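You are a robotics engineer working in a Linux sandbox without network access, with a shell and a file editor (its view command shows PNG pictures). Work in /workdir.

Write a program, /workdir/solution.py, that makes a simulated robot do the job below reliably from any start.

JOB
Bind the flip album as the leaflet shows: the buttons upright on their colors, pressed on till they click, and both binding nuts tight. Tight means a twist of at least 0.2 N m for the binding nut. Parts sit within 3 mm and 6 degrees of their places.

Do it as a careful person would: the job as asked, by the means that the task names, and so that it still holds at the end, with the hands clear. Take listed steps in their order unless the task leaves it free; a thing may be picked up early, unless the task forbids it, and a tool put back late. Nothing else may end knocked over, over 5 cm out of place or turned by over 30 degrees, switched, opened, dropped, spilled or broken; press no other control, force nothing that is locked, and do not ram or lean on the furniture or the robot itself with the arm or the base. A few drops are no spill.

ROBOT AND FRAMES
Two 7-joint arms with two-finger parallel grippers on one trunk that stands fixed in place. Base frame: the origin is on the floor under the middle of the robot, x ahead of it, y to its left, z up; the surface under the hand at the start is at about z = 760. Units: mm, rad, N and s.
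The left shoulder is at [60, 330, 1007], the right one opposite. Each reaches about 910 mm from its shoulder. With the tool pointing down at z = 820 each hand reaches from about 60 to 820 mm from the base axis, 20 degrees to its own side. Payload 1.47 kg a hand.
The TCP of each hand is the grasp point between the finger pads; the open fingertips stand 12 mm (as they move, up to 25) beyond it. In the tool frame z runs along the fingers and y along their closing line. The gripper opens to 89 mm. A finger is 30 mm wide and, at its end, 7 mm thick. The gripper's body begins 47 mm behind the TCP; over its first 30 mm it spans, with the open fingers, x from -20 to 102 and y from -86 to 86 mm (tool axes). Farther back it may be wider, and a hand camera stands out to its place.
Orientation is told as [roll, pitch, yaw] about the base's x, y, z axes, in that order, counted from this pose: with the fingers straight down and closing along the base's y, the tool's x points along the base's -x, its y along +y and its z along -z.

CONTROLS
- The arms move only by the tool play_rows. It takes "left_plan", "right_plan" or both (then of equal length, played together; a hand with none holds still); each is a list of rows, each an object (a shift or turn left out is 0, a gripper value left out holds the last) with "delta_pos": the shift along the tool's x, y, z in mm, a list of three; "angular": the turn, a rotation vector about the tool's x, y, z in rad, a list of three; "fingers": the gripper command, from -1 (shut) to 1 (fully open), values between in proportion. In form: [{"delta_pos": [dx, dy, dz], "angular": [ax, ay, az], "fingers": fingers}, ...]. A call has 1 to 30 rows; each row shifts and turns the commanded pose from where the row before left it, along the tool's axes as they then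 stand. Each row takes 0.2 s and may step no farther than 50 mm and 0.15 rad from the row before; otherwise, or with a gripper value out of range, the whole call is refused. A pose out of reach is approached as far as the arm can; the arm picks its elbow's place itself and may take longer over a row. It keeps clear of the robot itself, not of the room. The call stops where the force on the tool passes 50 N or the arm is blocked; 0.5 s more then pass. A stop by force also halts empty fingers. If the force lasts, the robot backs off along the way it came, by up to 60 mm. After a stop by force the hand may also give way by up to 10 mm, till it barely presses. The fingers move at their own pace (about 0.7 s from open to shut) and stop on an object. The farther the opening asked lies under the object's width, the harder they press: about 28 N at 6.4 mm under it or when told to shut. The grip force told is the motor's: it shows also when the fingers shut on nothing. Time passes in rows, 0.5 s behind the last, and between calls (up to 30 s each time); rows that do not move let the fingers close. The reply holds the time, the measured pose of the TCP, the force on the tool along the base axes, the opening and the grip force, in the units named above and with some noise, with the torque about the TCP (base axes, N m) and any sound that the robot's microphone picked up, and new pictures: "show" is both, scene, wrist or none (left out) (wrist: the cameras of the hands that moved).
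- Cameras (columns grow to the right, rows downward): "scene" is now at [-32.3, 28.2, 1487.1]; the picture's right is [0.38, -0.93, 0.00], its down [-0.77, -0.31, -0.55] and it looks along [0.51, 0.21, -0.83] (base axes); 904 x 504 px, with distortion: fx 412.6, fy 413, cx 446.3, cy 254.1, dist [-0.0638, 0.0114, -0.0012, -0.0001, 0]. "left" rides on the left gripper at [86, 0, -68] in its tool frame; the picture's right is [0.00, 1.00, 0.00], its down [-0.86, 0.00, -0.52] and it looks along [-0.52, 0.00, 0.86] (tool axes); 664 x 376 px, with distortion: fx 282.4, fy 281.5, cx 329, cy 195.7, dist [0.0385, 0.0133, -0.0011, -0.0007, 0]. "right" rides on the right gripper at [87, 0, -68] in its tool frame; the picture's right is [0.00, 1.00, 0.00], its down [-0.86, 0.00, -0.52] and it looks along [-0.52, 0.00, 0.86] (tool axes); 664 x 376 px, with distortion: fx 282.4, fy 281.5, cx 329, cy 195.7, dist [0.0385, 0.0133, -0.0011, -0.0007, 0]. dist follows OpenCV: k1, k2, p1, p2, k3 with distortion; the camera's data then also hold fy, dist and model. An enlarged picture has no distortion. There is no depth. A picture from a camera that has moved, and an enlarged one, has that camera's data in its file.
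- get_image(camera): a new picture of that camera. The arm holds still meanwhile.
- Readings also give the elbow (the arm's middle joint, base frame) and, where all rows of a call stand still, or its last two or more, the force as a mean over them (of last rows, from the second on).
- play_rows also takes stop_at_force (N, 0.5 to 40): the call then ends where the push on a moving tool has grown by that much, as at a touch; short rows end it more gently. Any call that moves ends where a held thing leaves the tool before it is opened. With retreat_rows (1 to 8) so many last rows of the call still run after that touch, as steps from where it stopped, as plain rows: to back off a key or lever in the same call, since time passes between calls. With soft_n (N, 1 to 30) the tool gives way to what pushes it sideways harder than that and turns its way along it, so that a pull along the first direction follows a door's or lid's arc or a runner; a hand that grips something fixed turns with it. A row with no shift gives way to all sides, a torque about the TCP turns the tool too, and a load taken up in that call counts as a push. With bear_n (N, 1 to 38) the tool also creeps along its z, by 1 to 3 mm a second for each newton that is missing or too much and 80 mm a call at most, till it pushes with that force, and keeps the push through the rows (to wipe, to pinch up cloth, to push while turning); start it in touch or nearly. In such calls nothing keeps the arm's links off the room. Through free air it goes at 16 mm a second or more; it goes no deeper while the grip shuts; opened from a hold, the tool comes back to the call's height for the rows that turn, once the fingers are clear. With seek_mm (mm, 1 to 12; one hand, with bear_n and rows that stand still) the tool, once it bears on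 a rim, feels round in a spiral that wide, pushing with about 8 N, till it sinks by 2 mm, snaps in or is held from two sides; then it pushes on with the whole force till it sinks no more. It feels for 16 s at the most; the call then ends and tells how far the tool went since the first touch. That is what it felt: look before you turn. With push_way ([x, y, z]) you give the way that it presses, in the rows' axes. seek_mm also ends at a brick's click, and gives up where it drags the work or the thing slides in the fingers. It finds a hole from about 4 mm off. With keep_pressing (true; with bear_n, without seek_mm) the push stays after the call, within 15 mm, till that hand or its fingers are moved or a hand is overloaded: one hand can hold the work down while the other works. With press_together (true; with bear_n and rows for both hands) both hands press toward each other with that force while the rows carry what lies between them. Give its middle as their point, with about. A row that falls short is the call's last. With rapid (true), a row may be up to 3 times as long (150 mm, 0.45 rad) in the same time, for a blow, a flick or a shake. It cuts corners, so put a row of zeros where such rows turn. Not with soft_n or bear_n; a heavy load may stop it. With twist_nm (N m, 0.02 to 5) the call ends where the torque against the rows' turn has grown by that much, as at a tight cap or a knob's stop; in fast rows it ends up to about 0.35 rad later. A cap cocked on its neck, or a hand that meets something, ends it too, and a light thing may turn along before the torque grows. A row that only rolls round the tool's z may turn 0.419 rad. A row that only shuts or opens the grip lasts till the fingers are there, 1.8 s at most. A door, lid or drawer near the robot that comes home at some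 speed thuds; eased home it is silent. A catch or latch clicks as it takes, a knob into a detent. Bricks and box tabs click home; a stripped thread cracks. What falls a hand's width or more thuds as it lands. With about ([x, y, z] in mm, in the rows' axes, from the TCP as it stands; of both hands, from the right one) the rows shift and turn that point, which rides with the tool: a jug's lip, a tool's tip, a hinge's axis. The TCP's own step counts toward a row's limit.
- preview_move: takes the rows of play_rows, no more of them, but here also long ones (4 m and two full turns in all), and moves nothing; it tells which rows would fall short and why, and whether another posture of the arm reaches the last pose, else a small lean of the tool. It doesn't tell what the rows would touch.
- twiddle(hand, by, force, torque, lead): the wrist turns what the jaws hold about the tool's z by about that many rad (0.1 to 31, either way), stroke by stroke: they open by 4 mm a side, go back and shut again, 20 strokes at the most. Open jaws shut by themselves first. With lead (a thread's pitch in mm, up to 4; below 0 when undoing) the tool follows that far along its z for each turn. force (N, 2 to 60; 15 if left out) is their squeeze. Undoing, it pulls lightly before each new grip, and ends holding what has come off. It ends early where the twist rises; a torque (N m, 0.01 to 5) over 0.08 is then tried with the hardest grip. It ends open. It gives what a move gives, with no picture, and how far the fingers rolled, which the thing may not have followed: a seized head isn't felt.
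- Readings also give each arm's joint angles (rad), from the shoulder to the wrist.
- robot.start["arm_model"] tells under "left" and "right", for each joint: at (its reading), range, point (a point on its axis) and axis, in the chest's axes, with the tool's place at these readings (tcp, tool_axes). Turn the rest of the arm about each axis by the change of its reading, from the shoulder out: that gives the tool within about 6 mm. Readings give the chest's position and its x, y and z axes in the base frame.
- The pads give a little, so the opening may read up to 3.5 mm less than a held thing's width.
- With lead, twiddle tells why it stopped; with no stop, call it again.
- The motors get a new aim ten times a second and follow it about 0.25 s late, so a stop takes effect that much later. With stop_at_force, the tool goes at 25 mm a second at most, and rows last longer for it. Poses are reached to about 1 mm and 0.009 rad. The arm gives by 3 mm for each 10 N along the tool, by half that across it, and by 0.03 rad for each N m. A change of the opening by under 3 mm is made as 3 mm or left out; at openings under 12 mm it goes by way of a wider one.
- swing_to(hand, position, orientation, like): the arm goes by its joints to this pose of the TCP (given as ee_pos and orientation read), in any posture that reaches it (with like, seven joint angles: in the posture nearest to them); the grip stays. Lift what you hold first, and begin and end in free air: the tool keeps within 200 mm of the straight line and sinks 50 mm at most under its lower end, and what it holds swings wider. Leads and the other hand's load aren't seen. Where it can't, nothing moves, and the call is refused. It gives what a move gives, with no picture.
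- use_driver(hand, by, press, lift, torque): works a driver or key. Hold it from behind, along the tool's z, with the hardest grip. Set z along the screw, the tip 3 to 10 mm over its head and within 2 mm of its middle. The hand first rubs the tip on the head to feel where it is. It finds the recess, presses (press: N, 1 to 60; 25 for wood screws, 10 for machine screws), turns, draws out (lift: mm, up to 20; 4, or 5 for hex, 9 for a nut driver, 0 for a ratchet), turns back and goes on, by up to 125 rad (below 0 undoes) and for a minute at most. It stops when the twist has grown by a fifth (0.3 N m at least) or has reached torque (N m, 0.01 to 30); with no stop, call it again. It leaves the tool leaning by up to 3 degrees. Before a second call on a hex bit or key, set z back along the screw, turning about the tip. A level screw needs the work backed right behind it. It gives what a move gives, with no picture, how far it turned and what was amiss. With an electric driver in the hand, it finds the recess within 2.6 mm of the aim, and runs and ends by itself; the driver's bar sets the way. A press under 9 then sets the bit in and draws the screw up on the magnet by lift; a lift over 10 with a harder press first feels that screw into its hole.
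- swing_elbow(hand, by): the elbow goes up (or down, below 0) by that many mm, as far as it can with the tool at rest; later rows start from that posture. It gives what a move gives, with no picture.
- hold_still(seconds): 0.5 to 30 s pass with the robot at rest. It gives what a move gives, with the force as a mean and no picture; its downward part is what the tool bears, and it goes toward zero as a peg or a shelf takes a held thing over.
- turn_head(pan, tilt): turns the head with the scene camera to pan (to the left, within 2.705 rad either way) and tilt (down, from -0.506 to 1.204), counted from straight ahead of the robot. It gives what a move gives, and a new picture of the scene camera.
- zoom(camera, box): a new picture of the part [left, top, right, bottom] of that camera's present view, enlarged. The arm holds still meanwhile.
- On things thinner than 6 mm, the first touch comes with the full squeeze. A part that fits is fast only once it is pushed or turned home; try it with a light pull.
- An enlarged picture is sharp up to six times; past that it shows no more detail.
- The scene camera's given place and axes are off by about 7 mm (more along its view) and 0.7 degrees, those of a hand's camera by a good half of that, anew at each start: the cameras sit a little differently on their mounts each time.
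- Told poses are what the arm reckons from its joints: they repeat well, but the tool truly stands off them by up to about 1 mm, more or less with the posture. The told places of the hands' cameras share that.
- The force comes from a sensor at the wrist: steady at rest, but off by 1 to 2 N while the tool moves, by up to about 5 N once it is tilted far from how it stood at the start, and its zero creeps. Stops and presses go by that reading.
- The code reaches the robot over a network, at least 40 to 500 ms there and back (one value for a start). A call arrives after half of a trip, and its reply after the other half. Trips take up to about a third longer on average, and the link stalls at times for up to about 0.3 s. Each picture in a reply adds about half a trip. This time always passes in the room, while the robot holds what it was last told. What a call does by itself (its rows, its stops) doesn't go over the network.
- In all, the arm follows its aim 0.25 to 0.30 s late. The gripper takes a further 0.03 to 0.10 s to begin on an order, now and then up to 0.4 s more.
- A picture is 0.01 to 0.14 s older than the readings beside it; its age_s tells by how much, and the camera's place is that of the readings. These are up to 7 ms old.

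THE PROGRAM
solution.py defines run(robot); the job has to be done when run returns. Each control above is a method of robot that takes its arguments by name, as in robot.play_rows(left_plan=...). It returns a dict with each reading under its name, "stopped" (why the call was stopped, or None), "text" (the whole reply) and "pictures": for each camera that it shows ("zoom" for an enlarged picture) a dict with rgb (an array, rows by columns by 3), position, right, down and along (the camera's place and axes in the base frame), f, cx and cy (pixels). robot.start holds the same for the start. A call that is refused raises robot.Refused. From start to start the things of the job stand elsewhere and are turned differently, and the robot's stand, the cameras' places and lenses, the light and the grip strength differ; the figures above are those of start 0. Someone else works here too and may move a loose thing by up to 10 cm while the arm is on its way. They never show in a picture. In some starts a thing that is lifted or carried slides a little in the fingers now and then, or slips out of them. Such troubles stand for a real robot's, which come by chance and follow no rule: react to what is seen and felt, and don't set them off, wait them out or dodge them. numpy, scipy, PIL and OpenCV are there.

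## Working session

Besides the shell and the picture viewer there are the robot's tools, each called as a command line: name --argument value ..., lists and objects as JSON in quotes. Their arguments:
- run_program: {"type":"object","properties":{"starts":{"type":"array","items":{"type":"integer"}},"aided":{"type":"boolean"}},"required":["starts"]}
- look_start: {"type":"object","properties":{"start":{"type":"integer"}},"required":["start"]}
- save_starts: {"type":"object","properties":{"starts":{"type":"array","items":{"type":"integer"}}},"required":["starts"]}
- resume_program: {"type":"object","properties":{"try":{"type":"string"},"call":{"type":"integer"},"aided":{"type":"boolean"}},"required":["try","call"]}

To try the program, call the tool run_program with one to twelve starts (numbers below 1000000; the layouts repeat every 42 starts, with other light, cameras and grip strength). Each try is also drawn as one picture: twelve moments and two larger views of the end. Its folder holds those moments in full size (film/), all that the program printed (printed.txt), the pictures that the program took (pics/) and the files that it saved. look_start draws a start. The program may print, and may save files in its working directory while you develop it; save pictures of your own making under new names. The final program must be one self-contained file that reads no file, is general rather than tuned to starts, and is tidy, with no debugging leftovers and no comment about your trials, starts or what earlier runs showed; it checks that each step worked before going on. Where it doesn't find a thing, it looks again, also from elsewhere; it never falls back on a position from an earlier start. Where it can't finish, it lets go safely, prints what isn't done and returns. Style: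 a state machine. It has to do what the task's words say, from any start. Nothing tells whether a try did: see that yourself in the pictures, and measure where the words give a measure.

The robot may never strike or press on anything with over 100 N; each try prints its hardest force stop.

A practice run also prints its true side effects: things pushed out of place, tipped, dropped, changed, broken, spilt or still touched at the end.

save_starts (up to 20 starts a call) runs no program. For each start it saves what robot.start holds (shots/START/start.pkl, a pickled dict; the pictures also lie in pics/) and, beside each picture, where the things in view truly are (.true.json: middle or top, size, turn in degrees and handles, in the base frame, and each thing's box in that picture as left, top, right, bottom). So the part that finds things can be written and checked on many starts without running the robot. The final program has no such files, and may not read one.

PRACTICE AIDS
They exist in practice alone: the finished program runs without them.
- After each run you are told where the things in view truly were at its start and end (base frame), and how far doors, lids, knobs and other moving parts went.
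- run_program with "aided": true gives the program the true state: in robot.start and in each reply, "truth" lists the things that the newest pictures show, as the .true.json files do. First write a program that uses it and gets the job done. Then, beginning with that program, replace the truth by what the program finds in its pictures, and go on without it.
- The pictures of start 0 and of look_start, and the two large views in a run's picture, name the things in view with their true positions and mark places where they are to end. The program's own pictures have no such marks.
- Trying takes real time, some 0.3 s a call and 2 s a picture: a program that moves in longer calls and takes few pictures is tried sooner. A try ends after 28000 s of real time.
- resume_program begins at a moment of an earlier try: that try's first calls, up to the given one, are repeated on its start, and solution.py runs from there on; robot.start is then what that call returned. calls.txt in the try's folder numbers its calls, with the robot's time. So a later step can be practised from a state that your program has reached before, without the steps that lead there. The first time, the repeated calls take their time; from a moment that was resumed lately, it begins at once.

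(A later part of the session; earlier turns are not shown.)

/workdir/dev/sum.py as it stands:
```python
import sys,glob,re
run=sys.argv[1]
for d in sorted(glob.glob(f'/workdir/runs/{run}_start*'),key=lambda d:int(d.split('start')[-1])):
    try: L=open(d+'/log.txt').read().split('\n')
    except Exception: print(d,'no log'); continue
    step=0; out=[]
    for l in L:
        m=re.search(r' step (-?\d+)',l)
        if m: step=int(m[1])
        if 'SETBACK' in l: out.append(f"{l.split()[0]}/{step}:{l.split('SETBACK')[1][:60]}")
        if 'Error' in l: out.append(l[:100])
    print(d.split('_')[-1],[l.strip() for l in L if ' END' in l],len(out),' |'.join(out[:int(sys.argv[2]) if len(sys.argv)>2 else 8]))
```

run_program --starts '[54,55,56,57,58,60,61,45]' --aided true

```text
start 54: the program ran to its end; ended at 567 s after 251 calls; force stops 0; side effects: none; picture: runs/041_start54/film.png
truly, at the start (base frame, mm): spacer strip middle [487.0, -140.0, 778.0], turned -90.0 degrees; green album page middle [523.0, 345.0, 779.0], turned -90.0 degrees; spacer strip middle [531.0, -140.0, 778.0], turned -90.0 degrees; cream album page middle [627.0, 500.0, 779.0], turned -90.0 degrees; spacer strip middle [575.0, -140.0, 778.0], turned -90.0 degrees; purple album page middle [523.0, 15.0, 779.0], turned -90.0 degrees; spacer strip middle [619.0, -140.0, 778.0], turned -90.0 degrees; orange album page middle [523.0, 500.0, 779.0], turned -90.0 degrees; spacer strip middle [663.0, -140.0, 778.0], turned -90.0 degrees; album front cover middle [627.0, 345.0, 778.0], turned -90.0 degrees; washer middle [495.0, 210.0, 776.0], turned -90.0 degrees; washer middle [495.0, 150.0, 776.0], turned -90.0 degrees; pumpkin button middle [456.0, 15.0, 770.0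], turned 104.0 degrees; ghost button middle [524.0, 113.0, 771.0], turned 122.0 degrees; cat button middle [592.0, -37.0, 771.0], turned 17.0 degrees; bat button middle [694.0, -55.0, 769.0], turned 151.0 degrees
truly, at the end (base frame, mm): spacer strip middle [487.0, -140.0, 778.0], turned -90.0 degrees; green album page middle [575.0, 180.0, 791.0], turned -90.0 degrees; spacer strip middle [531.0, -140.0, 778.0], turned -90.0 degrees; cream album page middle [534.0, 236.0, 787.0], turned -93.0 degrees; spacer strip middle [595.0, 179.0, 784.0], turned -90.0 degrees; purple album page middle [523.0, 15.0, 779.0], turned -90.0 degrees; spacer strip middle [595.0, 179.0, 792.0], turned 90.0 degrees; orange album page middle [523.0, 500.0, 779.0], turned -90.0 degrees; spacer strip middle [663.0, -140.0, 778.0], turned -90.0 degrees; album front cover middle [627.0, 345.0, 778.0], turned -90.0 degrees; washer middle [495.0, 210.0, 776.0], turned -90.0 degrees; washer middle [495.0, 150.0, 776.0], turned -90.0 degrees; pumpkin button middle [456.0, 15.0, 770.0], turned 104.0 degrees; ghost button middle [524.0, 113.0, 771.0], turned 122.0 degrees; cat button middle [592.0, -37.0, 771.0], turned 17.0 degrees; bat button middle [694.0, -56.0, 769.0], turned 152.0 degrees
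Not done: cream page, spacer, purple page, spacer, orange page, spacer, front cover, pumpkin button, ghost button, cat button, bat button, washer, washer, nut, nut

start 55: the program ran to its end; ended at 1468 s after 691 calls; force stops 0; side effects: none; picture: runs/041_start55/film.png
truly, at the start (base frame, mm): spacer strip middle [537.0, -190.0, 778.0], turned -90.0 degrees; green album page middle [573.0, 295.0, 779.0], turned -90.0 degrees; spacer strip middle [581.0, -190.0, 778.0], turned -90.0 degrees; cream album page middle [677.0, 450.0, 779.0], turned -90.0 degrees; spacer strip middle [625.0, -190.0, 778.0], turned -90.0 degrees; purple album page middle [573.0, -35.0, 779.0], turned -90.0 degrees; spacer strip middle [669.0, -190.0, 778.0], turned -90.0 degrees; orange album page middle [573.0, 450.0, 779.0], turned -90.0 degrees; spacer strip middle [713.0, -190.0, 778.0], turned -90.0 degrees; album front cover middle [677.0, 295.0, 778.0], turned -90.0 degrees; washer middle [545.0, 160.0, 776.0], turned -90.0 degrees; washer middle [545.0, 100.0, 776.0], turned -90.0 degrees; pumpkin button middle [502.0, 200.0, 768.0], turned 111.0 degrees; ghost button middle [665.0, -46.0, 771.0], turned -105.0 degrees; cat button middle [557.0, 61.0, 771.0], turned -39.0 degrees; bat button middle [504.0, -186.0, 769.0], turned 167.0 degrees
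truly, at the end (base frame, mm): spacer strip middle [646.0, 130.0, 792.0], turned -90.0 degrees; green album page middle [626.0, 130.0, 791.0], turned -90.0 degrees; spacer strip middle [646.0, 131.0, 784.0], turned 90.0 degrees; cream album page middle [625.0, 131.0, 799.0], turned -91.0 degrees; spacer strip middle [645.0, 130.0, 800.0], turned -91.0 degrees; purple album page middle [625.0, 131.0, 807.0], turned -91.0 degrees; spacer strip middle [645.0, 131.0, 808.0], turned -91.0 degrees; orange album page middle [626.0, 131.0, 815.0], turned -91.0 degrees; spacer strip middle [645.0, 131.0, 816.0], turned -91.0 degrees; album front cover middle [625.0, 131.0, 822.0], turned -91.0 degrees; washer middle [646.0, 171.0, 823.0], turned 10.0 degrees; washer middle [645.0, 91.0, 823.0], turned -159.0 degrees; pumpkin button middle [613.0, 173.0, 827.0], turned -90.0 degrees; ghost button middle [613.0, 145.0, 827.0], turned -91.0 degrees; cat button middle [612.0, 117.0, 826.0], turned -92.0 degrees; bat button middle [612.0, 89.0, 826.0], turned -91.0 degrees
The album is bound.

start 56: the program ran to its end; ended at 1626 s after 733 calls; force stops 0; side effects: none; picture: runs/041_start56/film.png
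truly, at the start (base frame, mm): spacer strip middle [487.0, -190.0, 778.0], turned -90.0 degrees; green album page middle [523.0, 295.0, 779.0], turned -90.0 degrees; spacer strip middle [531.0, -190.0, 778.0], turned -90.0 degrees; cream album page middle [627.0, 450.0, 779.0], turned -90.0 degrees; spacer strip middle [575.0, -190.0, 778.0], turned -90.0 degrees; purple album page middle [523.0, -35.0, 779.0], turned -90.0 degrees; spacer strip middle [619.0, -190.0, 778.0], turned -90.0 degrees; orange album page middle [523.0, 450.0, 779.0], turned -90.0 degrees; spacer strip middle [663.0, -190.0, 778.0], turned -90.0 degrees; album front cover middle [627.0, 295.0, 778.0], turned -90.0 degrees; washer middle [495.0, 160.0, 776.0], turned -90.0 degrees; washer middle [495.0, 100.0, 776.0], turned -90.0 degrees; pumpkin button middle [702.0, -168.0, 765.0], turned 161.0 degrees; ghost button middle [671.0, 193.0, 771.0], turned 5.0 degrees; cat button middle [453.0, -22.0, 768.0], turned -159.0 degrees; bat button middle [684.0, 72.0, 771.0], turned -112.0 degrees
truly, at the end (base frame, mm): spacer strip middle [596.0, 131.0, 816.0], turned -90.0 degrees; green album page middle [575.0, 130.0, 791.0], turned -91.0 degrees; spacer strip middle [596.0, 131.0, 800.0], turned -90.0 degrees; cream album page middle [575.0, 131.0, 799.0], turned -90.0 degrees; spacer strip middle [595.0, 131.0, 784.0], turned -91.0 degrees; purple album page middle [576.0, 131.0, 807.0], turned -90.0 degrees; spacer strip middle [595.0, 130.0, 792.0], turned -91.0 degrees; orange album page middle [576.0, 130.0, 815.0], turned -90.0 degrees; spacer strip middle [596.0, 131.0, 808.0], turned -90.0 degrees; album front cover middle [576.0, 131.0, 822.0], turned -90.0 degrees; washer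 middle [596.0, 170.0, 823.0], turned 62.0 degrees; washer middle [595.0, 91.0, 823.0], turned 51.0 degrees; pumpkin button middle [563.0, 173.0, 827.0], turned -91.0 degrees; ghost button middle [563.0, 145.0, 827.0], turned -92.0 degrees; cat button middle [563.0, 117.0, 827.0], turned -91.0 degrees; bat button middle [563.0, 89.0, 826.0], turned -91.0 degrees
The album is bound.

start 57: the program ran to its end; ended at 1170 s after 535 calls; force stops 0; side effects: none; picture: runs/041_start57/film.png
truly, at the start (base frame, mm): spacer strip middle [487.0, -140.0, 778.0], turned -90.0 degrees; green album page middle [523.0, 345.0, 779.0], turned -90.0 degrees; spacer strip middle [531.0, -140.0, 778.0], turned -90.0 degrees; cream album page middle [627.0, 500.0, 779.0], turned -90.0 degrees; spacer strip middle [575.0, -140.0, 778.0], turned -90.0 degrees; purple album page middle [523.0, 15.0, 779.0], turned -90.0 degrees; spacer strip middle [619.0, -140.0, 778.0], turned -90.0 degrees; orange album page middle [523.0, 500.0, 779.0], turned -90.0 degrees; spacer strip middle [663.0, -140.0, 778.0], turned -90.0 degrees; album front cover middle [627.0, 345.0, 778.0], turned -90.0 degrees; washer middle [495.0, 210.0, 776.0], turned -90.0 degrees; washer middle [495.0, 150.0, 776.0], turned -90.0 degrees; pumpkin button middle [701.0, 65.0, 768.0], turned -175.0 degrees; ghost button middle [648.0, 120.0, 771.0], turned -164.0 degrees; cat button middle [616.0, 32.0, 771.0], turned -159.0 degrees; bat button middle [461.0, 110.0, 771.0], turned -101.0 degrees
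truly, at the end (base frame, mm): spacer strip middle [595.0, 180.0, 807.0], turned -90.0 degrees; green album page middle [575.0, 180.0, 791.0], turned -90.0 degrees; spacer strip middle [595.0, 180.0, 799.0], turned -90.0 degrees; cream album page middle [575.0, 180.0, 799.0], turned -90.0 degrees; spacer strip middle [595.0, 180.0, 784.0], turned -90.0 degrees; purple album page middle [575.0, 180.0, 806.0], turned -90.0 degrees; spacer strip middle [595.0, 180.0, 792.0], turned 90.0 degrees; orange album page middle [575.0, 180.0, 814.0], turned -90.0 degrees; spacer strip middle [595.0, 180.0, 815.0], turned 90.0 degrees; album front cover middle [575.0, 179.0, 822.0], turned -90.0 degrees; washer middle [495.0, 210.0, 776.0], turned -90.0 degrees; washer middle [495.0, 150.0, 776.0], turned -90.0 degrees; pumpkin button middle [562.0, 221.0, 826.0], turned -91.0 degrees; ghost button middle [562.0, 193.0, 826.0], turned -90.0 degrees; cat button middle [544.0, 50.0, 776.0], turned 140.0 degrees; bat button middle [461.0, 110.0, 771.0], turned -101.0 degrees
Not done: cat button, bat button, washer, washer, nut, nut

start 58: the program ran to its end; ended at 1297 s after 669 calls; force stops 0; side effects: none; picture: runs/041_start58/film.png
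truly, at the start (base frame, mm): spacer strip middle [437.0, -240.0, 778.0], turned -90.0 degrees; green album page middle [473.0, 245.0, 779.0], turned -90.0 degrees; spacer strip middle [481.0, -240.0, 778.0], turned -90.0 degrees; cream album page middle [577.0, 400.0, 779.0], turned -90.0 degrees; spacer strip middle [525.0, -240.0, 778.0], turned -90.0 degrees; purple album page middle [473.0, -85.0, 779.0], turned -90.0 degrees; spacer strip middle [569.0, -240.0, 778.0], turned -90.0 degrees; orange album page middle [473.0, 400.0, 779.0], turned -90.0 degrees; spacer strip middle [613.0, -240.0, 778.0], turned -90.0 degrees; album front cover middle [577.0, 245.0, 778.0], turned -90.0 degrees; washer middle [445.0, 110.0, 776.0], turned -90.0 degrees; washer middle [445.0, 50.0, 776.0], turned -90.0 degrees; pumpkin button middle [403.0, -129.0, 769.0], turned 63.0 degrees; ghost button middle [553.0, -87.0, 771.0], turned 131.0 degrees; cat button middle [647.0, -62.0, 769.0], turned 38.0 degrees; bat button middle [403.0, -57.0, 769.0], turned 10.0 degrees
truly, at the end (base frame, mm): spacer strip middle [541.0, 79.0, 815.0], turned -89.0 degrees; green album page middle [522.0, 78.0, 791.0], turned -89.0 degrees; spacer strip middle [542.0, 79.0, 799.0], turned -89.0 degrees; cream album page middle [522.0, 78.0, 799.0], turned -89.0 degrees; spacer strip middle [542.0, 79.0, 784.0], turned -89.0 degrees; purple album page middle [522.0, 78.0, 806.0], turned -89.0 degrees; spacer strip middle [542.0, 79.0, 792.0], turned -89.0 degrees; orange album page middle [522.0, 79.0, 814.0], turned -89.0 degrees; spacer strip middle [542.0, 79.0, 807.0], turned -89.0 degrees; album front cover middle [521.0, 78.0, 822.0], turned -89.0 degrees; washer middle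 [541.0, 119.0, 823.0], turned -51.0 degrees; washer middle [490.0, 42.0, 774.0], turned 93.0 degrees; pumpkin button middle [508.0, 120.0, 826.0], turned -88.0 degrees; ghost button middle [508.0, 92.0, 826.0], turned -90.0 degrees; cat button middle [508.0, 64.0, 826.0], turned -90.0 degrees; bat button middle [509.0, 36.0, 826.0], turned -89.0 degrees
Not done: washer, nut, nut

start 60: the program ran to its end; ended at 771 s after 367 calls; force stops 0; side effects: none; picture: runs/041_start60/film.png
truly, at the start (base frame, mm): spacer strip middle [437.0, -190.0, 778.0], turned -90.0 degrees; green album page middle [473.0, 295.0, 779.0], turned -90.0 degrees; spacer strip middle [481.0, -190.0, 778.0], turned -90.0 degrees; cream album page middle [577.0, 450.0, 779.0], turned -90.0 degrees; spacer strip middle [525.0, -190.0, 778.0], turned -90.0 degrees; purple album page middle [473.0, -35.0, 779.0], turned -90.0 degrees; spacer strip middle [569.0, -190.0, 778.0], turned -90.0 degrees; orange album page middle [473.0, 450.0, 779.0], turned -90.0 degrees; spacer strip middle [613.0, -190.0, 778.0], turned -90.0 degrees; album front cover middle [577.0, 295.0, 778.0], turned -90.0 degrees; washer middle [445.0, 160.0, 776.0], turned -90.0 degrees; washer middle [445.0, 100.0, 776.0], turned -90.0 degrees; pumpkin button middle [586.0, 138.0, 771.0], turned -104.0 degrees; ghost button middle [653.0, -111.0, 765.0], turned 61.0 degrees; cat button middle [630.0, -65.0, 771.0], turned -51.0 degrees; bat button middle [647.0, 256.0, 769.0], turned 45.0 degrees
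truly, at the end (base frame, mm): spacer strip middle [437.0, -190.0, 778.0], turned -90.0 degrees; green album page middle [524.0, 130.0, 791.0], turned -90.0 degrees; spacer strip middle [545.0, 130.0, 800.0], turned -90.0 degrees; cream album page middle [525.0, 130.0, 799.0], turned -90.0 degrees; spacer strip middle [544.0, 130.0, 784.0], turned -90.0 degrees; purple album page middle [524.0, 131.0, 807.0], turned -90.0 degrees; spacer strip middle [544.0, 131.0, 792.0], turned -90.0 degrees; orange album page middle [463.0, 205.0, 789.0], turned -80.0 degrees; spacer strip middle [544.0, 131.0, 808.0], turned -90.0 degrees; album front cover middle [577.0, 295.0, 778.0], turned -90.0 degrees; washer middle [445.0, 160.0, 776.0], turned -90.0 degrees; washer middle [445.0, 100.0, 776.0], turned -90.0 degrees; pumpkin button middle [586.0, 138.0, 771.0], turned -104.0 degrees; ghost button middle [653.0, -111.0, 765.0], turned 61.0 degrees; cat button middle [630.0, -65.0, 771.0], turned -51.0 degrees; bat button middle [647.0, 256.0, 769.0], turned 45.0 degrees
Not done: orange page, spacer, front cover, pumpkin button, ghost button, cat button, bat button, washer, washer, nut, nut

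start 61: the program ran to its end; ended at 862 s after 406 calls; force stops 0; side effects: none; picture: runs/041_start61/film.png
truly, at the start (base frame, mm): spacer strip middle [437.0, -140.0, 778.0], turned -90.0 degrees; green album page middle [473.0, 345.0, 779.0], turned -90.0 degrees; spacer strip middle [481.0, -140.0, 778.0], turned -90.0 degrees; cream album page middle [577.0, 500.0, 779.0], turned -90.0 degrees; spacer strip middle [525.0, -140.0, 778.0], turned -90.0 degrees; purple album page middle [473.0, 15.0, 779.0], turned -90.0 degrees; spacer strip middle [569.0, -140.0, 778.0], turned -90.0 degrees; orange album page middle [473.0, 500.0, 779.0], turned -90.0 degrees; spacer strip middle [613.0, -140.0, 778.0], turned -90.0 degrees; album front cover middle [577.0, 345.0, 778.0], turned -90.0 degrees; washer middle [445.0, 210.0, 776.0], turned -90.0 degrees; washer middle [445.0, 150.0, 776.0], turned -90.0 degrees; pumpkin button middle [541.0, 81.0, 771.0], turned -142.0 degrees; ghost button middle [594.0, 186.0, 771.0], turned -127.0 degrees; cat button middle [658.0, -14.0, 765.0], turned -39.0 degrees; bat button middle [645.0, 45.0, 769.0], turned 14.0 degrees
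truly, at the end (base frame, mm): spacer strip middle [545.0, 180.0, 815.0], turned -90.0 degrees; green album page middle [525.0, 180.0, 791.0], turned -90.0 degrees; spacer strip middle [545.0, 180.0, 799.0], turned -90.0 degrees; cream album page middle [525.0, 180.0, 799.0], turned -90.0 degrees; spacer strip middle [546.0, 181.0, 784.0], turned -90.0 degrees; purple album page middle [525.0, 180.0, 806.0], turned -90.0 degrees; spacer strip middle [545.0, 180.0, 792.0], turned -90.0 degrees; orange album page middle [526.0, 180.0, 814.0], turned -90.0 degrees; spacer strip middle [546.0, 180.0, 807.0], turned -90.0 degrees; album front cover middle [459.0, 220.0, 777.0], turned -97.0 degrees; washer middle [445.0, 209.0, 776.0], turned -92.0 degrees; washer middle [445.0, 150.0, 776.0], turned -90.0 degrees; pumpkin button middle [541.0, 81.0, 771.0], turned -142.0 degrees; ghost button middle [594.0, 186.0, 771.0], turned -127.0 degrees; cat button middle [658.0, -14.0, 765.0], turned -39.0 degrees; bat button middle [645.0, 45.0, 769.0], turned 15.0 degrees
Not done: front cover, pumpkin button, ghost button, cat button, bat button, washer, washer, nut, nut

start 45: the program ran to its end; ended at 1309 s after 662 calls; force stops 0; side effects: none; picture: runs/041_start45/film.png
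truly, at the start (base frame, mm): spacer strip middle [337.0, -90.0, 778.0], turned -90.0 degrees; green album page middle [373.0, 395.0, 779.0], turned -90.0 degrees; spacer strip middle [381.0, -90.0, 778.0], turned -90.0 degrees; cream album page middle [477.0, 550.0, 779.0], turned -90.0 degrees; spacer strip middle [425.0, -90.0, 778.0], turned -90.0 degrees; purple album page middle [373.0, 65.0, 779.0], turned -90.0 degrees; spacer strip middle [469.0, -90.0, 778.0], turned -90.0 degrees; orange album page middle [373.0, 550.0, 779.0], turned -90.0 degrees; spacer strip middle [513.0, -90.0, 778.0], turned -90.0 degrees; album front cover middle [477.0, 395.0, 778.0], turned -90.0 degrees; washer middle [345.0, 260.0, 776.0], turned -90.0 degrees; washer middle [345.0, 200.0, 776.0], turned -90.0 degrees; pumpkin button middle [467.0, 93.0, 771.0], turned -131.0 degrees; ghost button middle [543.0, 88.0, 770.0], turned 115.0 degrees; cat button middle [547.0, 250.0, 768.0], turned -12.0 degrees; bat button middle [505.0, 271.0, 771.0], turned 57.0 degrees
truly, at the end (base frame, mm): spacer strip middle [446.0, 229.0, 815.0], turned -90.0 degrees; green album page middle [426.0, 229.0, 791.0], turned -90.0 degrees; spacer strip middle [446.0, 230.0, 799.0], turned -90.0 degrees; cream album page middle [426.0, 230.0, 799.0], turned -90.0 degrees; spacer strip middle [446.0, 229.0, 784.0], turned -90.0 degrees; purple album page middle [426.0, 230.0, 806.0], turned -90.0 degrees; spacer strip middle [446.0, 229.0, 792.0], turned -90.0 degrees; orange album page middle [426.0, 229.0, 814.0], turned -90.0 degrees; spacer strip middle [446.0, 229.0, 807.0], turned -90.0 degrees; album front cover middle [426.0, 230.0, 822.0], turned -89.0 degrees; washer middle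 [403.0, 230.0, 829.0], turned -12.0 degrees; washer middle [445.0, 270.0, 823.0], turned -21.0 degrees; pumpkin button middle [412.0, 271.0, 826.0], turned -90.0 degrees; ghost button middle [412.0, 243.0, 826.0], turned -89.0 degrees; cat button middle [413.0, 215.0, 826.0], turned -90.0 degrees; bat button middle [413.0, 187.0, 826.0], turned -90.0 degrees
Not done: washer, nut, nut
```

```bash
cd /workdir; ls; ls src dev; wc -l src/*; python dev/sum.py 041 30 | head -150
```

```text
build.sh
dev
pics
runs
shots
solution.py
src
start0
dev:
b1.py
base.py
c1.py
c2.py
c3.py
c4.py
c5.py
c6.py
calib_joint.pkl
calib_page.pkl
coax.py
drops.py
e0.npy
e_cam.npy
e_ee.npy
ed.py
exp_drop.py
exp_flip.py
exp_nut.py
exp_off.py
exp_reach.py
exp_skew.py
exp_tilt.py
f1.py
fit0.py
g1.py
h1.py
h2.py
ins.py
k1.py
lg.sh
lib.py
mont.py
n1.py
n2.py
n3.py
nuth.py
o1.py
o2.py
o3.py
ortho.py
p0.py
p1.py
p2.py
p3.py
p4.py
p5.py
phys.py
phys0.py
phys2.py
phys3.py
phys4.py
phys5.py
phys6.py
s1.py
s2.py
s3.py
s4.py
sc.py
show.py
slides.py
src_033
src_034
src_039
src_040pre
sum.py
sv.py
t1.py
t2.py
t3.py
t4.py
t5.py
t6.py
tt.py
u1.py
u2.py
u3.py
u4.py
u5.py
u6.py
u7.py
u8.py
u9.py
v1.py
v2.py
v3.py
v4.py
v5.py
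v6.py
v7.py
w1.py
w2.py
w3.py
w4.py
wrap.py
yaw.py

src:
00_head.py
10_geometry.py
15_outline.py
20_view.py
30_parts.py
35_bench.py
40_survey.py
50_hand.py
60_plan.py
70_job.py
    73 src/00_head.py
    62 src/10_geometry.py
    93 src/15_outline.py
   182 src/20_view.py
   236 src/30_parts.py
   104 src/35_bench.py
   291 src/40_survey.py
   337 src/50_hand.py
   153 src/60_plan.py
   537 src/70_job.py
  2068 total
start45 ['1308.6 END 15'] 14 86.9/1: the green page slipped out of the fingers |279.5/5: the purple page slipped out of the fingers |367.8/6: the spacer slipped out of the fingers |506.5/8: the spacer slipped out of the fingers |555.4/8: the spacer does not show clearly in the fingers |681.7/11: the ghost button slipped out of the fingers |760.3/12: the cat button slipped out of the fingers |929.4/14: the washer slipped out of the fingers |1003.4/15: the washer is not where it was seen |1077.8/15: the washer slipped out of the fingers |1145.6/15: the washer is nowhere to be seen |1203.4/15: the washer is nowhere to be seen |1253.1/15: the washer is nowhere to be seen |1304.4/15: the washer is nowhere to be seen
start54 ['567.4 END 3'] 6 51.4/0: the spacer slipped out of the fingers |282.4/3: the cream page slipped out of the fingers |392.0/3: the cream page is nowhere to be seen |453.8/3: the cream page is nowhere to be seen |500.7/3: the cream page is nowhere to be seen |560.3/3: the cream page is nowhere to be seen
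start55 ['1467.7 END 18'] 10 26.6/0: the left camera does not show its fingers clearly |92.5/1: the green page slipped out of the fingers |489.7/8: the spacer slipped out of the fingers |624.2/10: the pumpkin button slipped out of the fingers |649.9/10: the fingers did not get hold of the pumpkin button |659.0/10: the pumpkin button is not where it was seen |735.8/11: the ghost button slipped out of the fingers |961.5/15: the washer slipped out of the fingers |1026.8/16: the nut slipped out of the fingers |1256.6/17: the nut slipped out of the fingers
start56 ['1626.4 END 18'] 11 45.8/0: the spacer slipped out of the fingers |104.9/1: the green page slipped out of the fingers |188.8/2: the spacer slipped out of the fingers |336.8/5: the purple page slipped out of the fingers |408.7/6: the spacer slipped out of the fingers |482.8/7: the orange page slipped out of the fingers |629.8/10: the pumpkin button slipped out of the fingers |706.2/11: the ghost button slipped out of the fingers |929.7/13: the bat button slipped out of the fingers |1187.0/16: the nut slipped out of the fingers |1410.7/17: the nut slipped out of the fingers
start57 ['1169.9 END 12'] 9 229.6/4: the spacer slipped out of the fingers |436.5/6: the spacer slipped out of the fingers |594.3/8: the spacer slipped out of the fingers |753.7/10: the pumpkin button slipped out of the fingers |880.9/12: the cat button slipped out of the fingers |956.7/12: the cat button is nowhere to be seen |1022.9/12: the cat button is nowhere to be seen |1099.5/12: the cat button is nowhere to be seen |1164.5/12: the cat button is nowhere to be seen
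start58 ['1297.1 END 15'] 14 151.0/2: the spacer slipped out of the fingers |258.8/3: the cream page slipped out of the fingers |287.8/3: the cream page does not show clearly in the fingers |490.5/7: the orange page slipped out of the fingers |586.8/8: the spacer slipped out of the fingers |739.8/11: the ghost button slipped out of the fingers |836.4/12: the cat button slipped out of the fingers |920.1/13: the bat button slipped out of the fingers |976.6/14: the washer is not where it was seen |1043.6/15: the washer slipped out of the fingers |1115.3/15: the washer is nowhere to be seen |1170.0/15: the washer is nowhere to be seen |1222.3/15: the washer is nowhere to be seen |1291.8/15: the washer is nowhere to be seen
start60 ['770.6 END 7'] 8 52.7/0: the spacer slipped out of the fingers |355.6/4: the spacer slipped out of the fingers |389.2/4: there is no way to pick up the spacer |566.3/7: the orange page slipped out of the fingers |648.6/7: the orange page is nowhere to be seen |687.4/7: the orange page is nowhere to be seen |726.1/7: the orange page is nowhere to be seen |765.0/7: the orange page is nowhere to be seen
start61 ['862.3 END 9'] 9 53.3/0: the spacer slipped out of the fingers |181.8/1: the green page slipped out of the fingers |331.1/3: the cream page slipped out of the fingers |488.4/6: the spacer slipped out of the fingers |659.4/9: the front cover slipped out of the fingers |734.2/9: the front cover is nowhere to be seen |776.1/9: the front cover is nowhere to be seen |817.2/9: the front cover is nowhere to be seen |856.8/9: the front cover is nowhere to be seen
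```

```bash
cd /workdir; cat src/00_head* src/10_geometry* src/15_outline* 
```

```text
"""Binds the flip album as its leaflet shows.

The head camera finds the board and the parts on and round it. Each part is then measured with a hand
camera, picked up, measured again in the fingers, and put in its place under force control; a look at
the album confirms each step. A part that lies badly or out of the placing hand's reach is first set
down on a free spot of the board. Units: mm, rad, N and N m; poses are 4 x 4 matrices in the base frame.
"""
from collections import Counter, namedtuple
from contextlib import suppress
from functools import lru_cache
from itertools import combinations, islice, product

import cv2
import numpy as np
from scipy.ndimage import maximum_filter1d
from scipy.spatial import cKDTree
from scipy.spatial.transform import Rotation

# The workplace
TABLE_Z = 760.0
BOARD_HALF = (114.4, 405.0)
BOARD_DEPTH = 6.0
BOARD_Z = TABLE_Z + BOARD_DEPTH
RISER_Z = BOARD_Z + 9           # pages, spacers and washers are laid out on risers
CLUTTER_Z = TABLE_Z + 11        # the top of the flat things that lie on the table
WALL_X = BOARD_HALF[0] + 40     # this far behind the board's middle things stand that lean away from it
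WALL_SLOPE, WALL_GAPS = 0.3, 40.0  # and between them there are gaps that deep

# The album, whose frame lies in the middle of the back cover's top face, with x toward the posts
ALBUM_Z = BOARD_Z + 14.8
POST_X, POST_Y, POST_HEIGHT = 20.0, 40.0, 53.1
PEG_X, PEG_HEIGHT, FIELD_RADIUS = -13.0, 4.4, 12.42
THREAD_PITCH, THREAD_LENGTH, NUT_TEETH = 1.0, 8.8, 24
NUT_ENTRY = 2.6                 # how far a nut slides over its post before the thread begins
NUT_RUN = 18.0                  # how far a nut is run down at a time
NUT_TWIST, LEAST_TWIST = 0.28, 0.23  # the twist that a nut is given, and the least that counts as tight

# The robot
SHOULDER = np.array([60.0, 330.0, 1007.0])
WRIST_LENGTH, SHOULDER_OFFSET, ARM_LENGTH = 247.0, 76.0, 630.0
MAX_ROLL = 2.7                  # of the last joint, either way
LOW_ELBOW = -0.7                # the second joint's angle under which reaching out would wind the shoulder round
POSTURE = (0.0, -0.7, -0.45, 2.18, -0.3, 1.5)  # of the first six joints at rest
GIVE = 0.5                      # of the arm along the tool, in mm for each N
FULL_OPENING, LOOKING_OPENING, TIP_OPENING = 89.0, 70.0, 10.0
CAMERA_PLACE, CAMERA_TILT = (86.5, 0, -67.5), 0.544
UP = np.array([0.0, 0.0, 1.0])
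DOWN = np.diag([-1.0, 1.0, -1.0, 1.0])
PARK = np.array([330.0, 540.0, 1060.0])

# Handling
SQUEEZE, RELEASE = 7.0, 4.0     # the opening asked under a part's width to hold it, and over it to let go
CLEARANCE = 10.0                # over everything on the way
LOWEST_TRAVEL = BOARD_Z + 26
MOST_TOOL_TILT, MOST_LEAN = 0.7, 1.25  # as it picks a part up, and as it sets one down
MOST_DROP, RIGHTING_DROP = 3.0, 12.0   # how far over the ground it lets go of a part, and of an overturned one
MOST_SKEW = 0.04                # of a button that counts as upright
TOUCH, PUSH, PRESS = 3.0, 8.0, 28.0
MAKESHIFT = 10                  # the penalty of a hold that is only used when there is no other way
MAX_SETBACKS, MAX_RELAYS = 14, 10      # in one step of the leaflet

# Pictures
FAINTEST_EDGE, FAIR_EDGE, CLEAR_EDGE = 0.8, 3.0, 5.0


class Setback(Exception):
    """Something went otherwise than planned."""


class OutOfSight(Setback):
    """No hand camera can be brought to a place."""


# ---------------------------------------------------------------- poses (4 x 4, mm and rad)

def pose(place=(0, 0, 0), turn=(0, 0, 0)):
    """The pose with that origin, turned by that rotation vector."""
    T = np.eye(4)
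    T[:3, :3] = cv2.Rodrigues(np.array(turn, float))[0]
    T[:3, 3] = place
    return T


def level(x, y, z, yaw=0.0):
    return pose((x, y, z), (0, 0, yaw))


def shifted(T, by):
    return pose(by) @ T


def moved(T, points):
    return np.asarray(points, float) @ T[:3, :3].T + T[:3, 3]


def turn_of(T):
    return Rotation.from_matrix(T[:3, :3]).as_rotvec()


def yaw_of(T):
    """The turn about the vertical that is left once the lean of a z-up pose is taken out."""
    return np.arctan2(T[1, 0] - T[0, 1], T[0, 0] + T[1, 1])


def lean_of(T):
    """The level rotation vector that tips the vertical onto the pose's z."""
    return turn_of(T @ pose(turn=(0, 0, -yaw_of(T))))


def tilt_of(T):
    return np.arccos(np.clip(T[2, 2], -1, 1))


def wrapped(angle):
    return (angle + np.pi) % (2 * np.pi) - np.pi


def apart(A, B):
    """The level distance between two poses."""
    return np.hypot(*(A[:2, 3] - B[:2, 3]))


def levelled(T, z=None):
    return level(T[0, 3], T[1, 3], T[2, 3] if z is None else z, yaw_of(T))


def raised(T, by):
    return shifted(T, (0, 0, by))


def ring(radius, count):
    """Level vectors of that length, evenly all round."""
    return [radius * np.array([np.cos(a), np.sin(a), 0]) for a in np.arange(count) * 2 * np.pi / count]


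# ---------------------------------------------------------------- outlines (points, tangents) and solids

def joined(*outlines):
    return tuple(np.vstack(group) for group in zip(*outlines))


def line(a, b, pitch=2.0):
    a, b = np.array(a, float), np.array(b, float)
    length = np.linalg.norm(b - a)
    n = max(1, round(length / pitch))
    return a + (np.arange(n)[:, None] + 0.5) / n * (b - a), np.tile((b - a) / length, (n, 1))


def polygon(corners, pitch=0.55):
    points = np.array([(*map(float, corner.split(',')), 0) for corner in corners.split()])
    return joined(*(line(a, b, pitch) for a, b in zip(points, np.roll(points, 1, 0))))


def arc(x, y, z, radius, middle=0.0, half=np.pi, pitch=1.0):
    n = max(6, round(2 * half * radius / pitch))
    a = middle + half * (2 * (np.arange(n) + 0.5) / n - 1)
    return (np.c_[x + radius * np.cos(a), y + radius * np.sin(a), np.full(n, z)],
            np.c_[-np.sin(a), np.cos(a), np.zeros(n)])


def box(x, y, z, half_x, half_y, corner=3.0, pitch=2.0, eye=None, depth=0.0):
    """A level rectangle; with eye and depth, the silhouette of the block under it."""
    sides = []
    for s in (-1, 1):
        zx, zy = (z - depth * (eye is not None and s * (eye[k] - (x, y)[k]) > (half_x, half_y)[k]) for k in (0, 1))
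        sides += [line((x + s * half_x, y - half_y + corner, zx), (x + s * half_x, y + half_y - corner, zx), pitch),
                  line((x - half_x + corner, y + s * half_y, zy), (x + half_x - corner, y + s * half_y, zy), pitch)]
    return joined(*sides)


def facing(eye, x, y, radius):
    """The middle and the half width (angles) of the side of an upright cylinder that shows from eye."""
    away = np.hypot(eye[0] - x, eye[1] - y)
    return np.arctan2(eye[1] - y, eye[0] - x), np.arccos(min(0.99, radius / max(away, 1e-6)))


def flanks(eye, x, y, top, bottom, radius):
    """The two lines that bound an upright cylinder as seen from eye."""
    toward, half = facing(eye, x, y, radius)
    spots = [(x + radius * np.cos(toward + s * half), y + radius * np.sin(toward + s * half)) for s in (-1, 1)]
    return joined(*(line((*spot, top), (*spot, bottom), 1.0) for spot in spots))


def drum(eye, radius, top, bottom):
    """The silhouette of a cylinder about the z axis."""
    toward, half = facing(eye, 0, 0, radius)
    rims = [arc(0, 0, z, radius, toward + np.pi, np.pi - half) if shown else arc(0, 0, z, radius, toward, half)
            for z, shown in ((top, eye[2] > top), (bottom, eye[2] < bottom))]
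    return joined(*rims, flanks(eye, 0, 0, top, bottom, radius))


def knurl(z, radius, middle=0.0, half=np.pi):
    """A toothed rim about the z axis."""
    a = np.arange(2 * NUT_TEETH + 1) * np.pi / NUT_TEETH
    corners = radius * (1 - 0.045 * (np.arange(len(a)) % 2))[:, None] * np.c_[np.cos(a), np.sin(a), 0 * a] + (0, 0, z)
    sides, shown = np.diff(corners, axis=0), np.abs(wrapped(a[1:] - middle)) <= half
    return (corners[:-1] + sides / 2)[shown], (sides / np.linalg.norm(sides, axis=1, keepdims=True))[shown]


def unhidden(outline, eye, drums, ways=(1,)):
    """What shows of an outline from eye past these cylinders (radius, top, bottom) about the z axis.
    With ways (1, -1), what stands in front of them is left out as well: their silhouette remains."""
    points, tangents = outline
    rays = (eye - points) / np.linalg.norm(eye - points, axis=1, keepdims=True)
    x, y, z = (points + np.outer(ways, np.r_[0.6, span(1.3, 26, 1.5)]).reshape(-1, 1, 1) * rays).T
    hidden = np.any([(np.hypot(x, y) < radius) & (z < top) & (z > bottom) for radius, top, bottom in drums], axis=(0, 2))
    return points[~hidden], tangents[~hidden]


def span(low, high, pitch):
    return np.linspace(low, high, int(np.ceil(abs(high - low) / pitch)) + 1)


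def lattice(xs, ys, zs):
    return np.stack(np.meshgrid(xs, ys, zs), -1).reshape(-1, 3)


def block(x, y, half_x, half_y, top, bottom=None):
    """Points that fill a block."""
    return lattice(span(x - half_x, x + half_x, 0.9), span(y - half_y, y + half_y, 0.9),
                   span(top, top if bottom is None else bottom, 3.0))


def cylinder(x, y, radius, top, bottom=None):
    points = block(x, y, radius, radius, top, bottom)
    return points[np.hypot(points[:, 0] - x, points[:, 1] - y) <= radius + 0.2]
```

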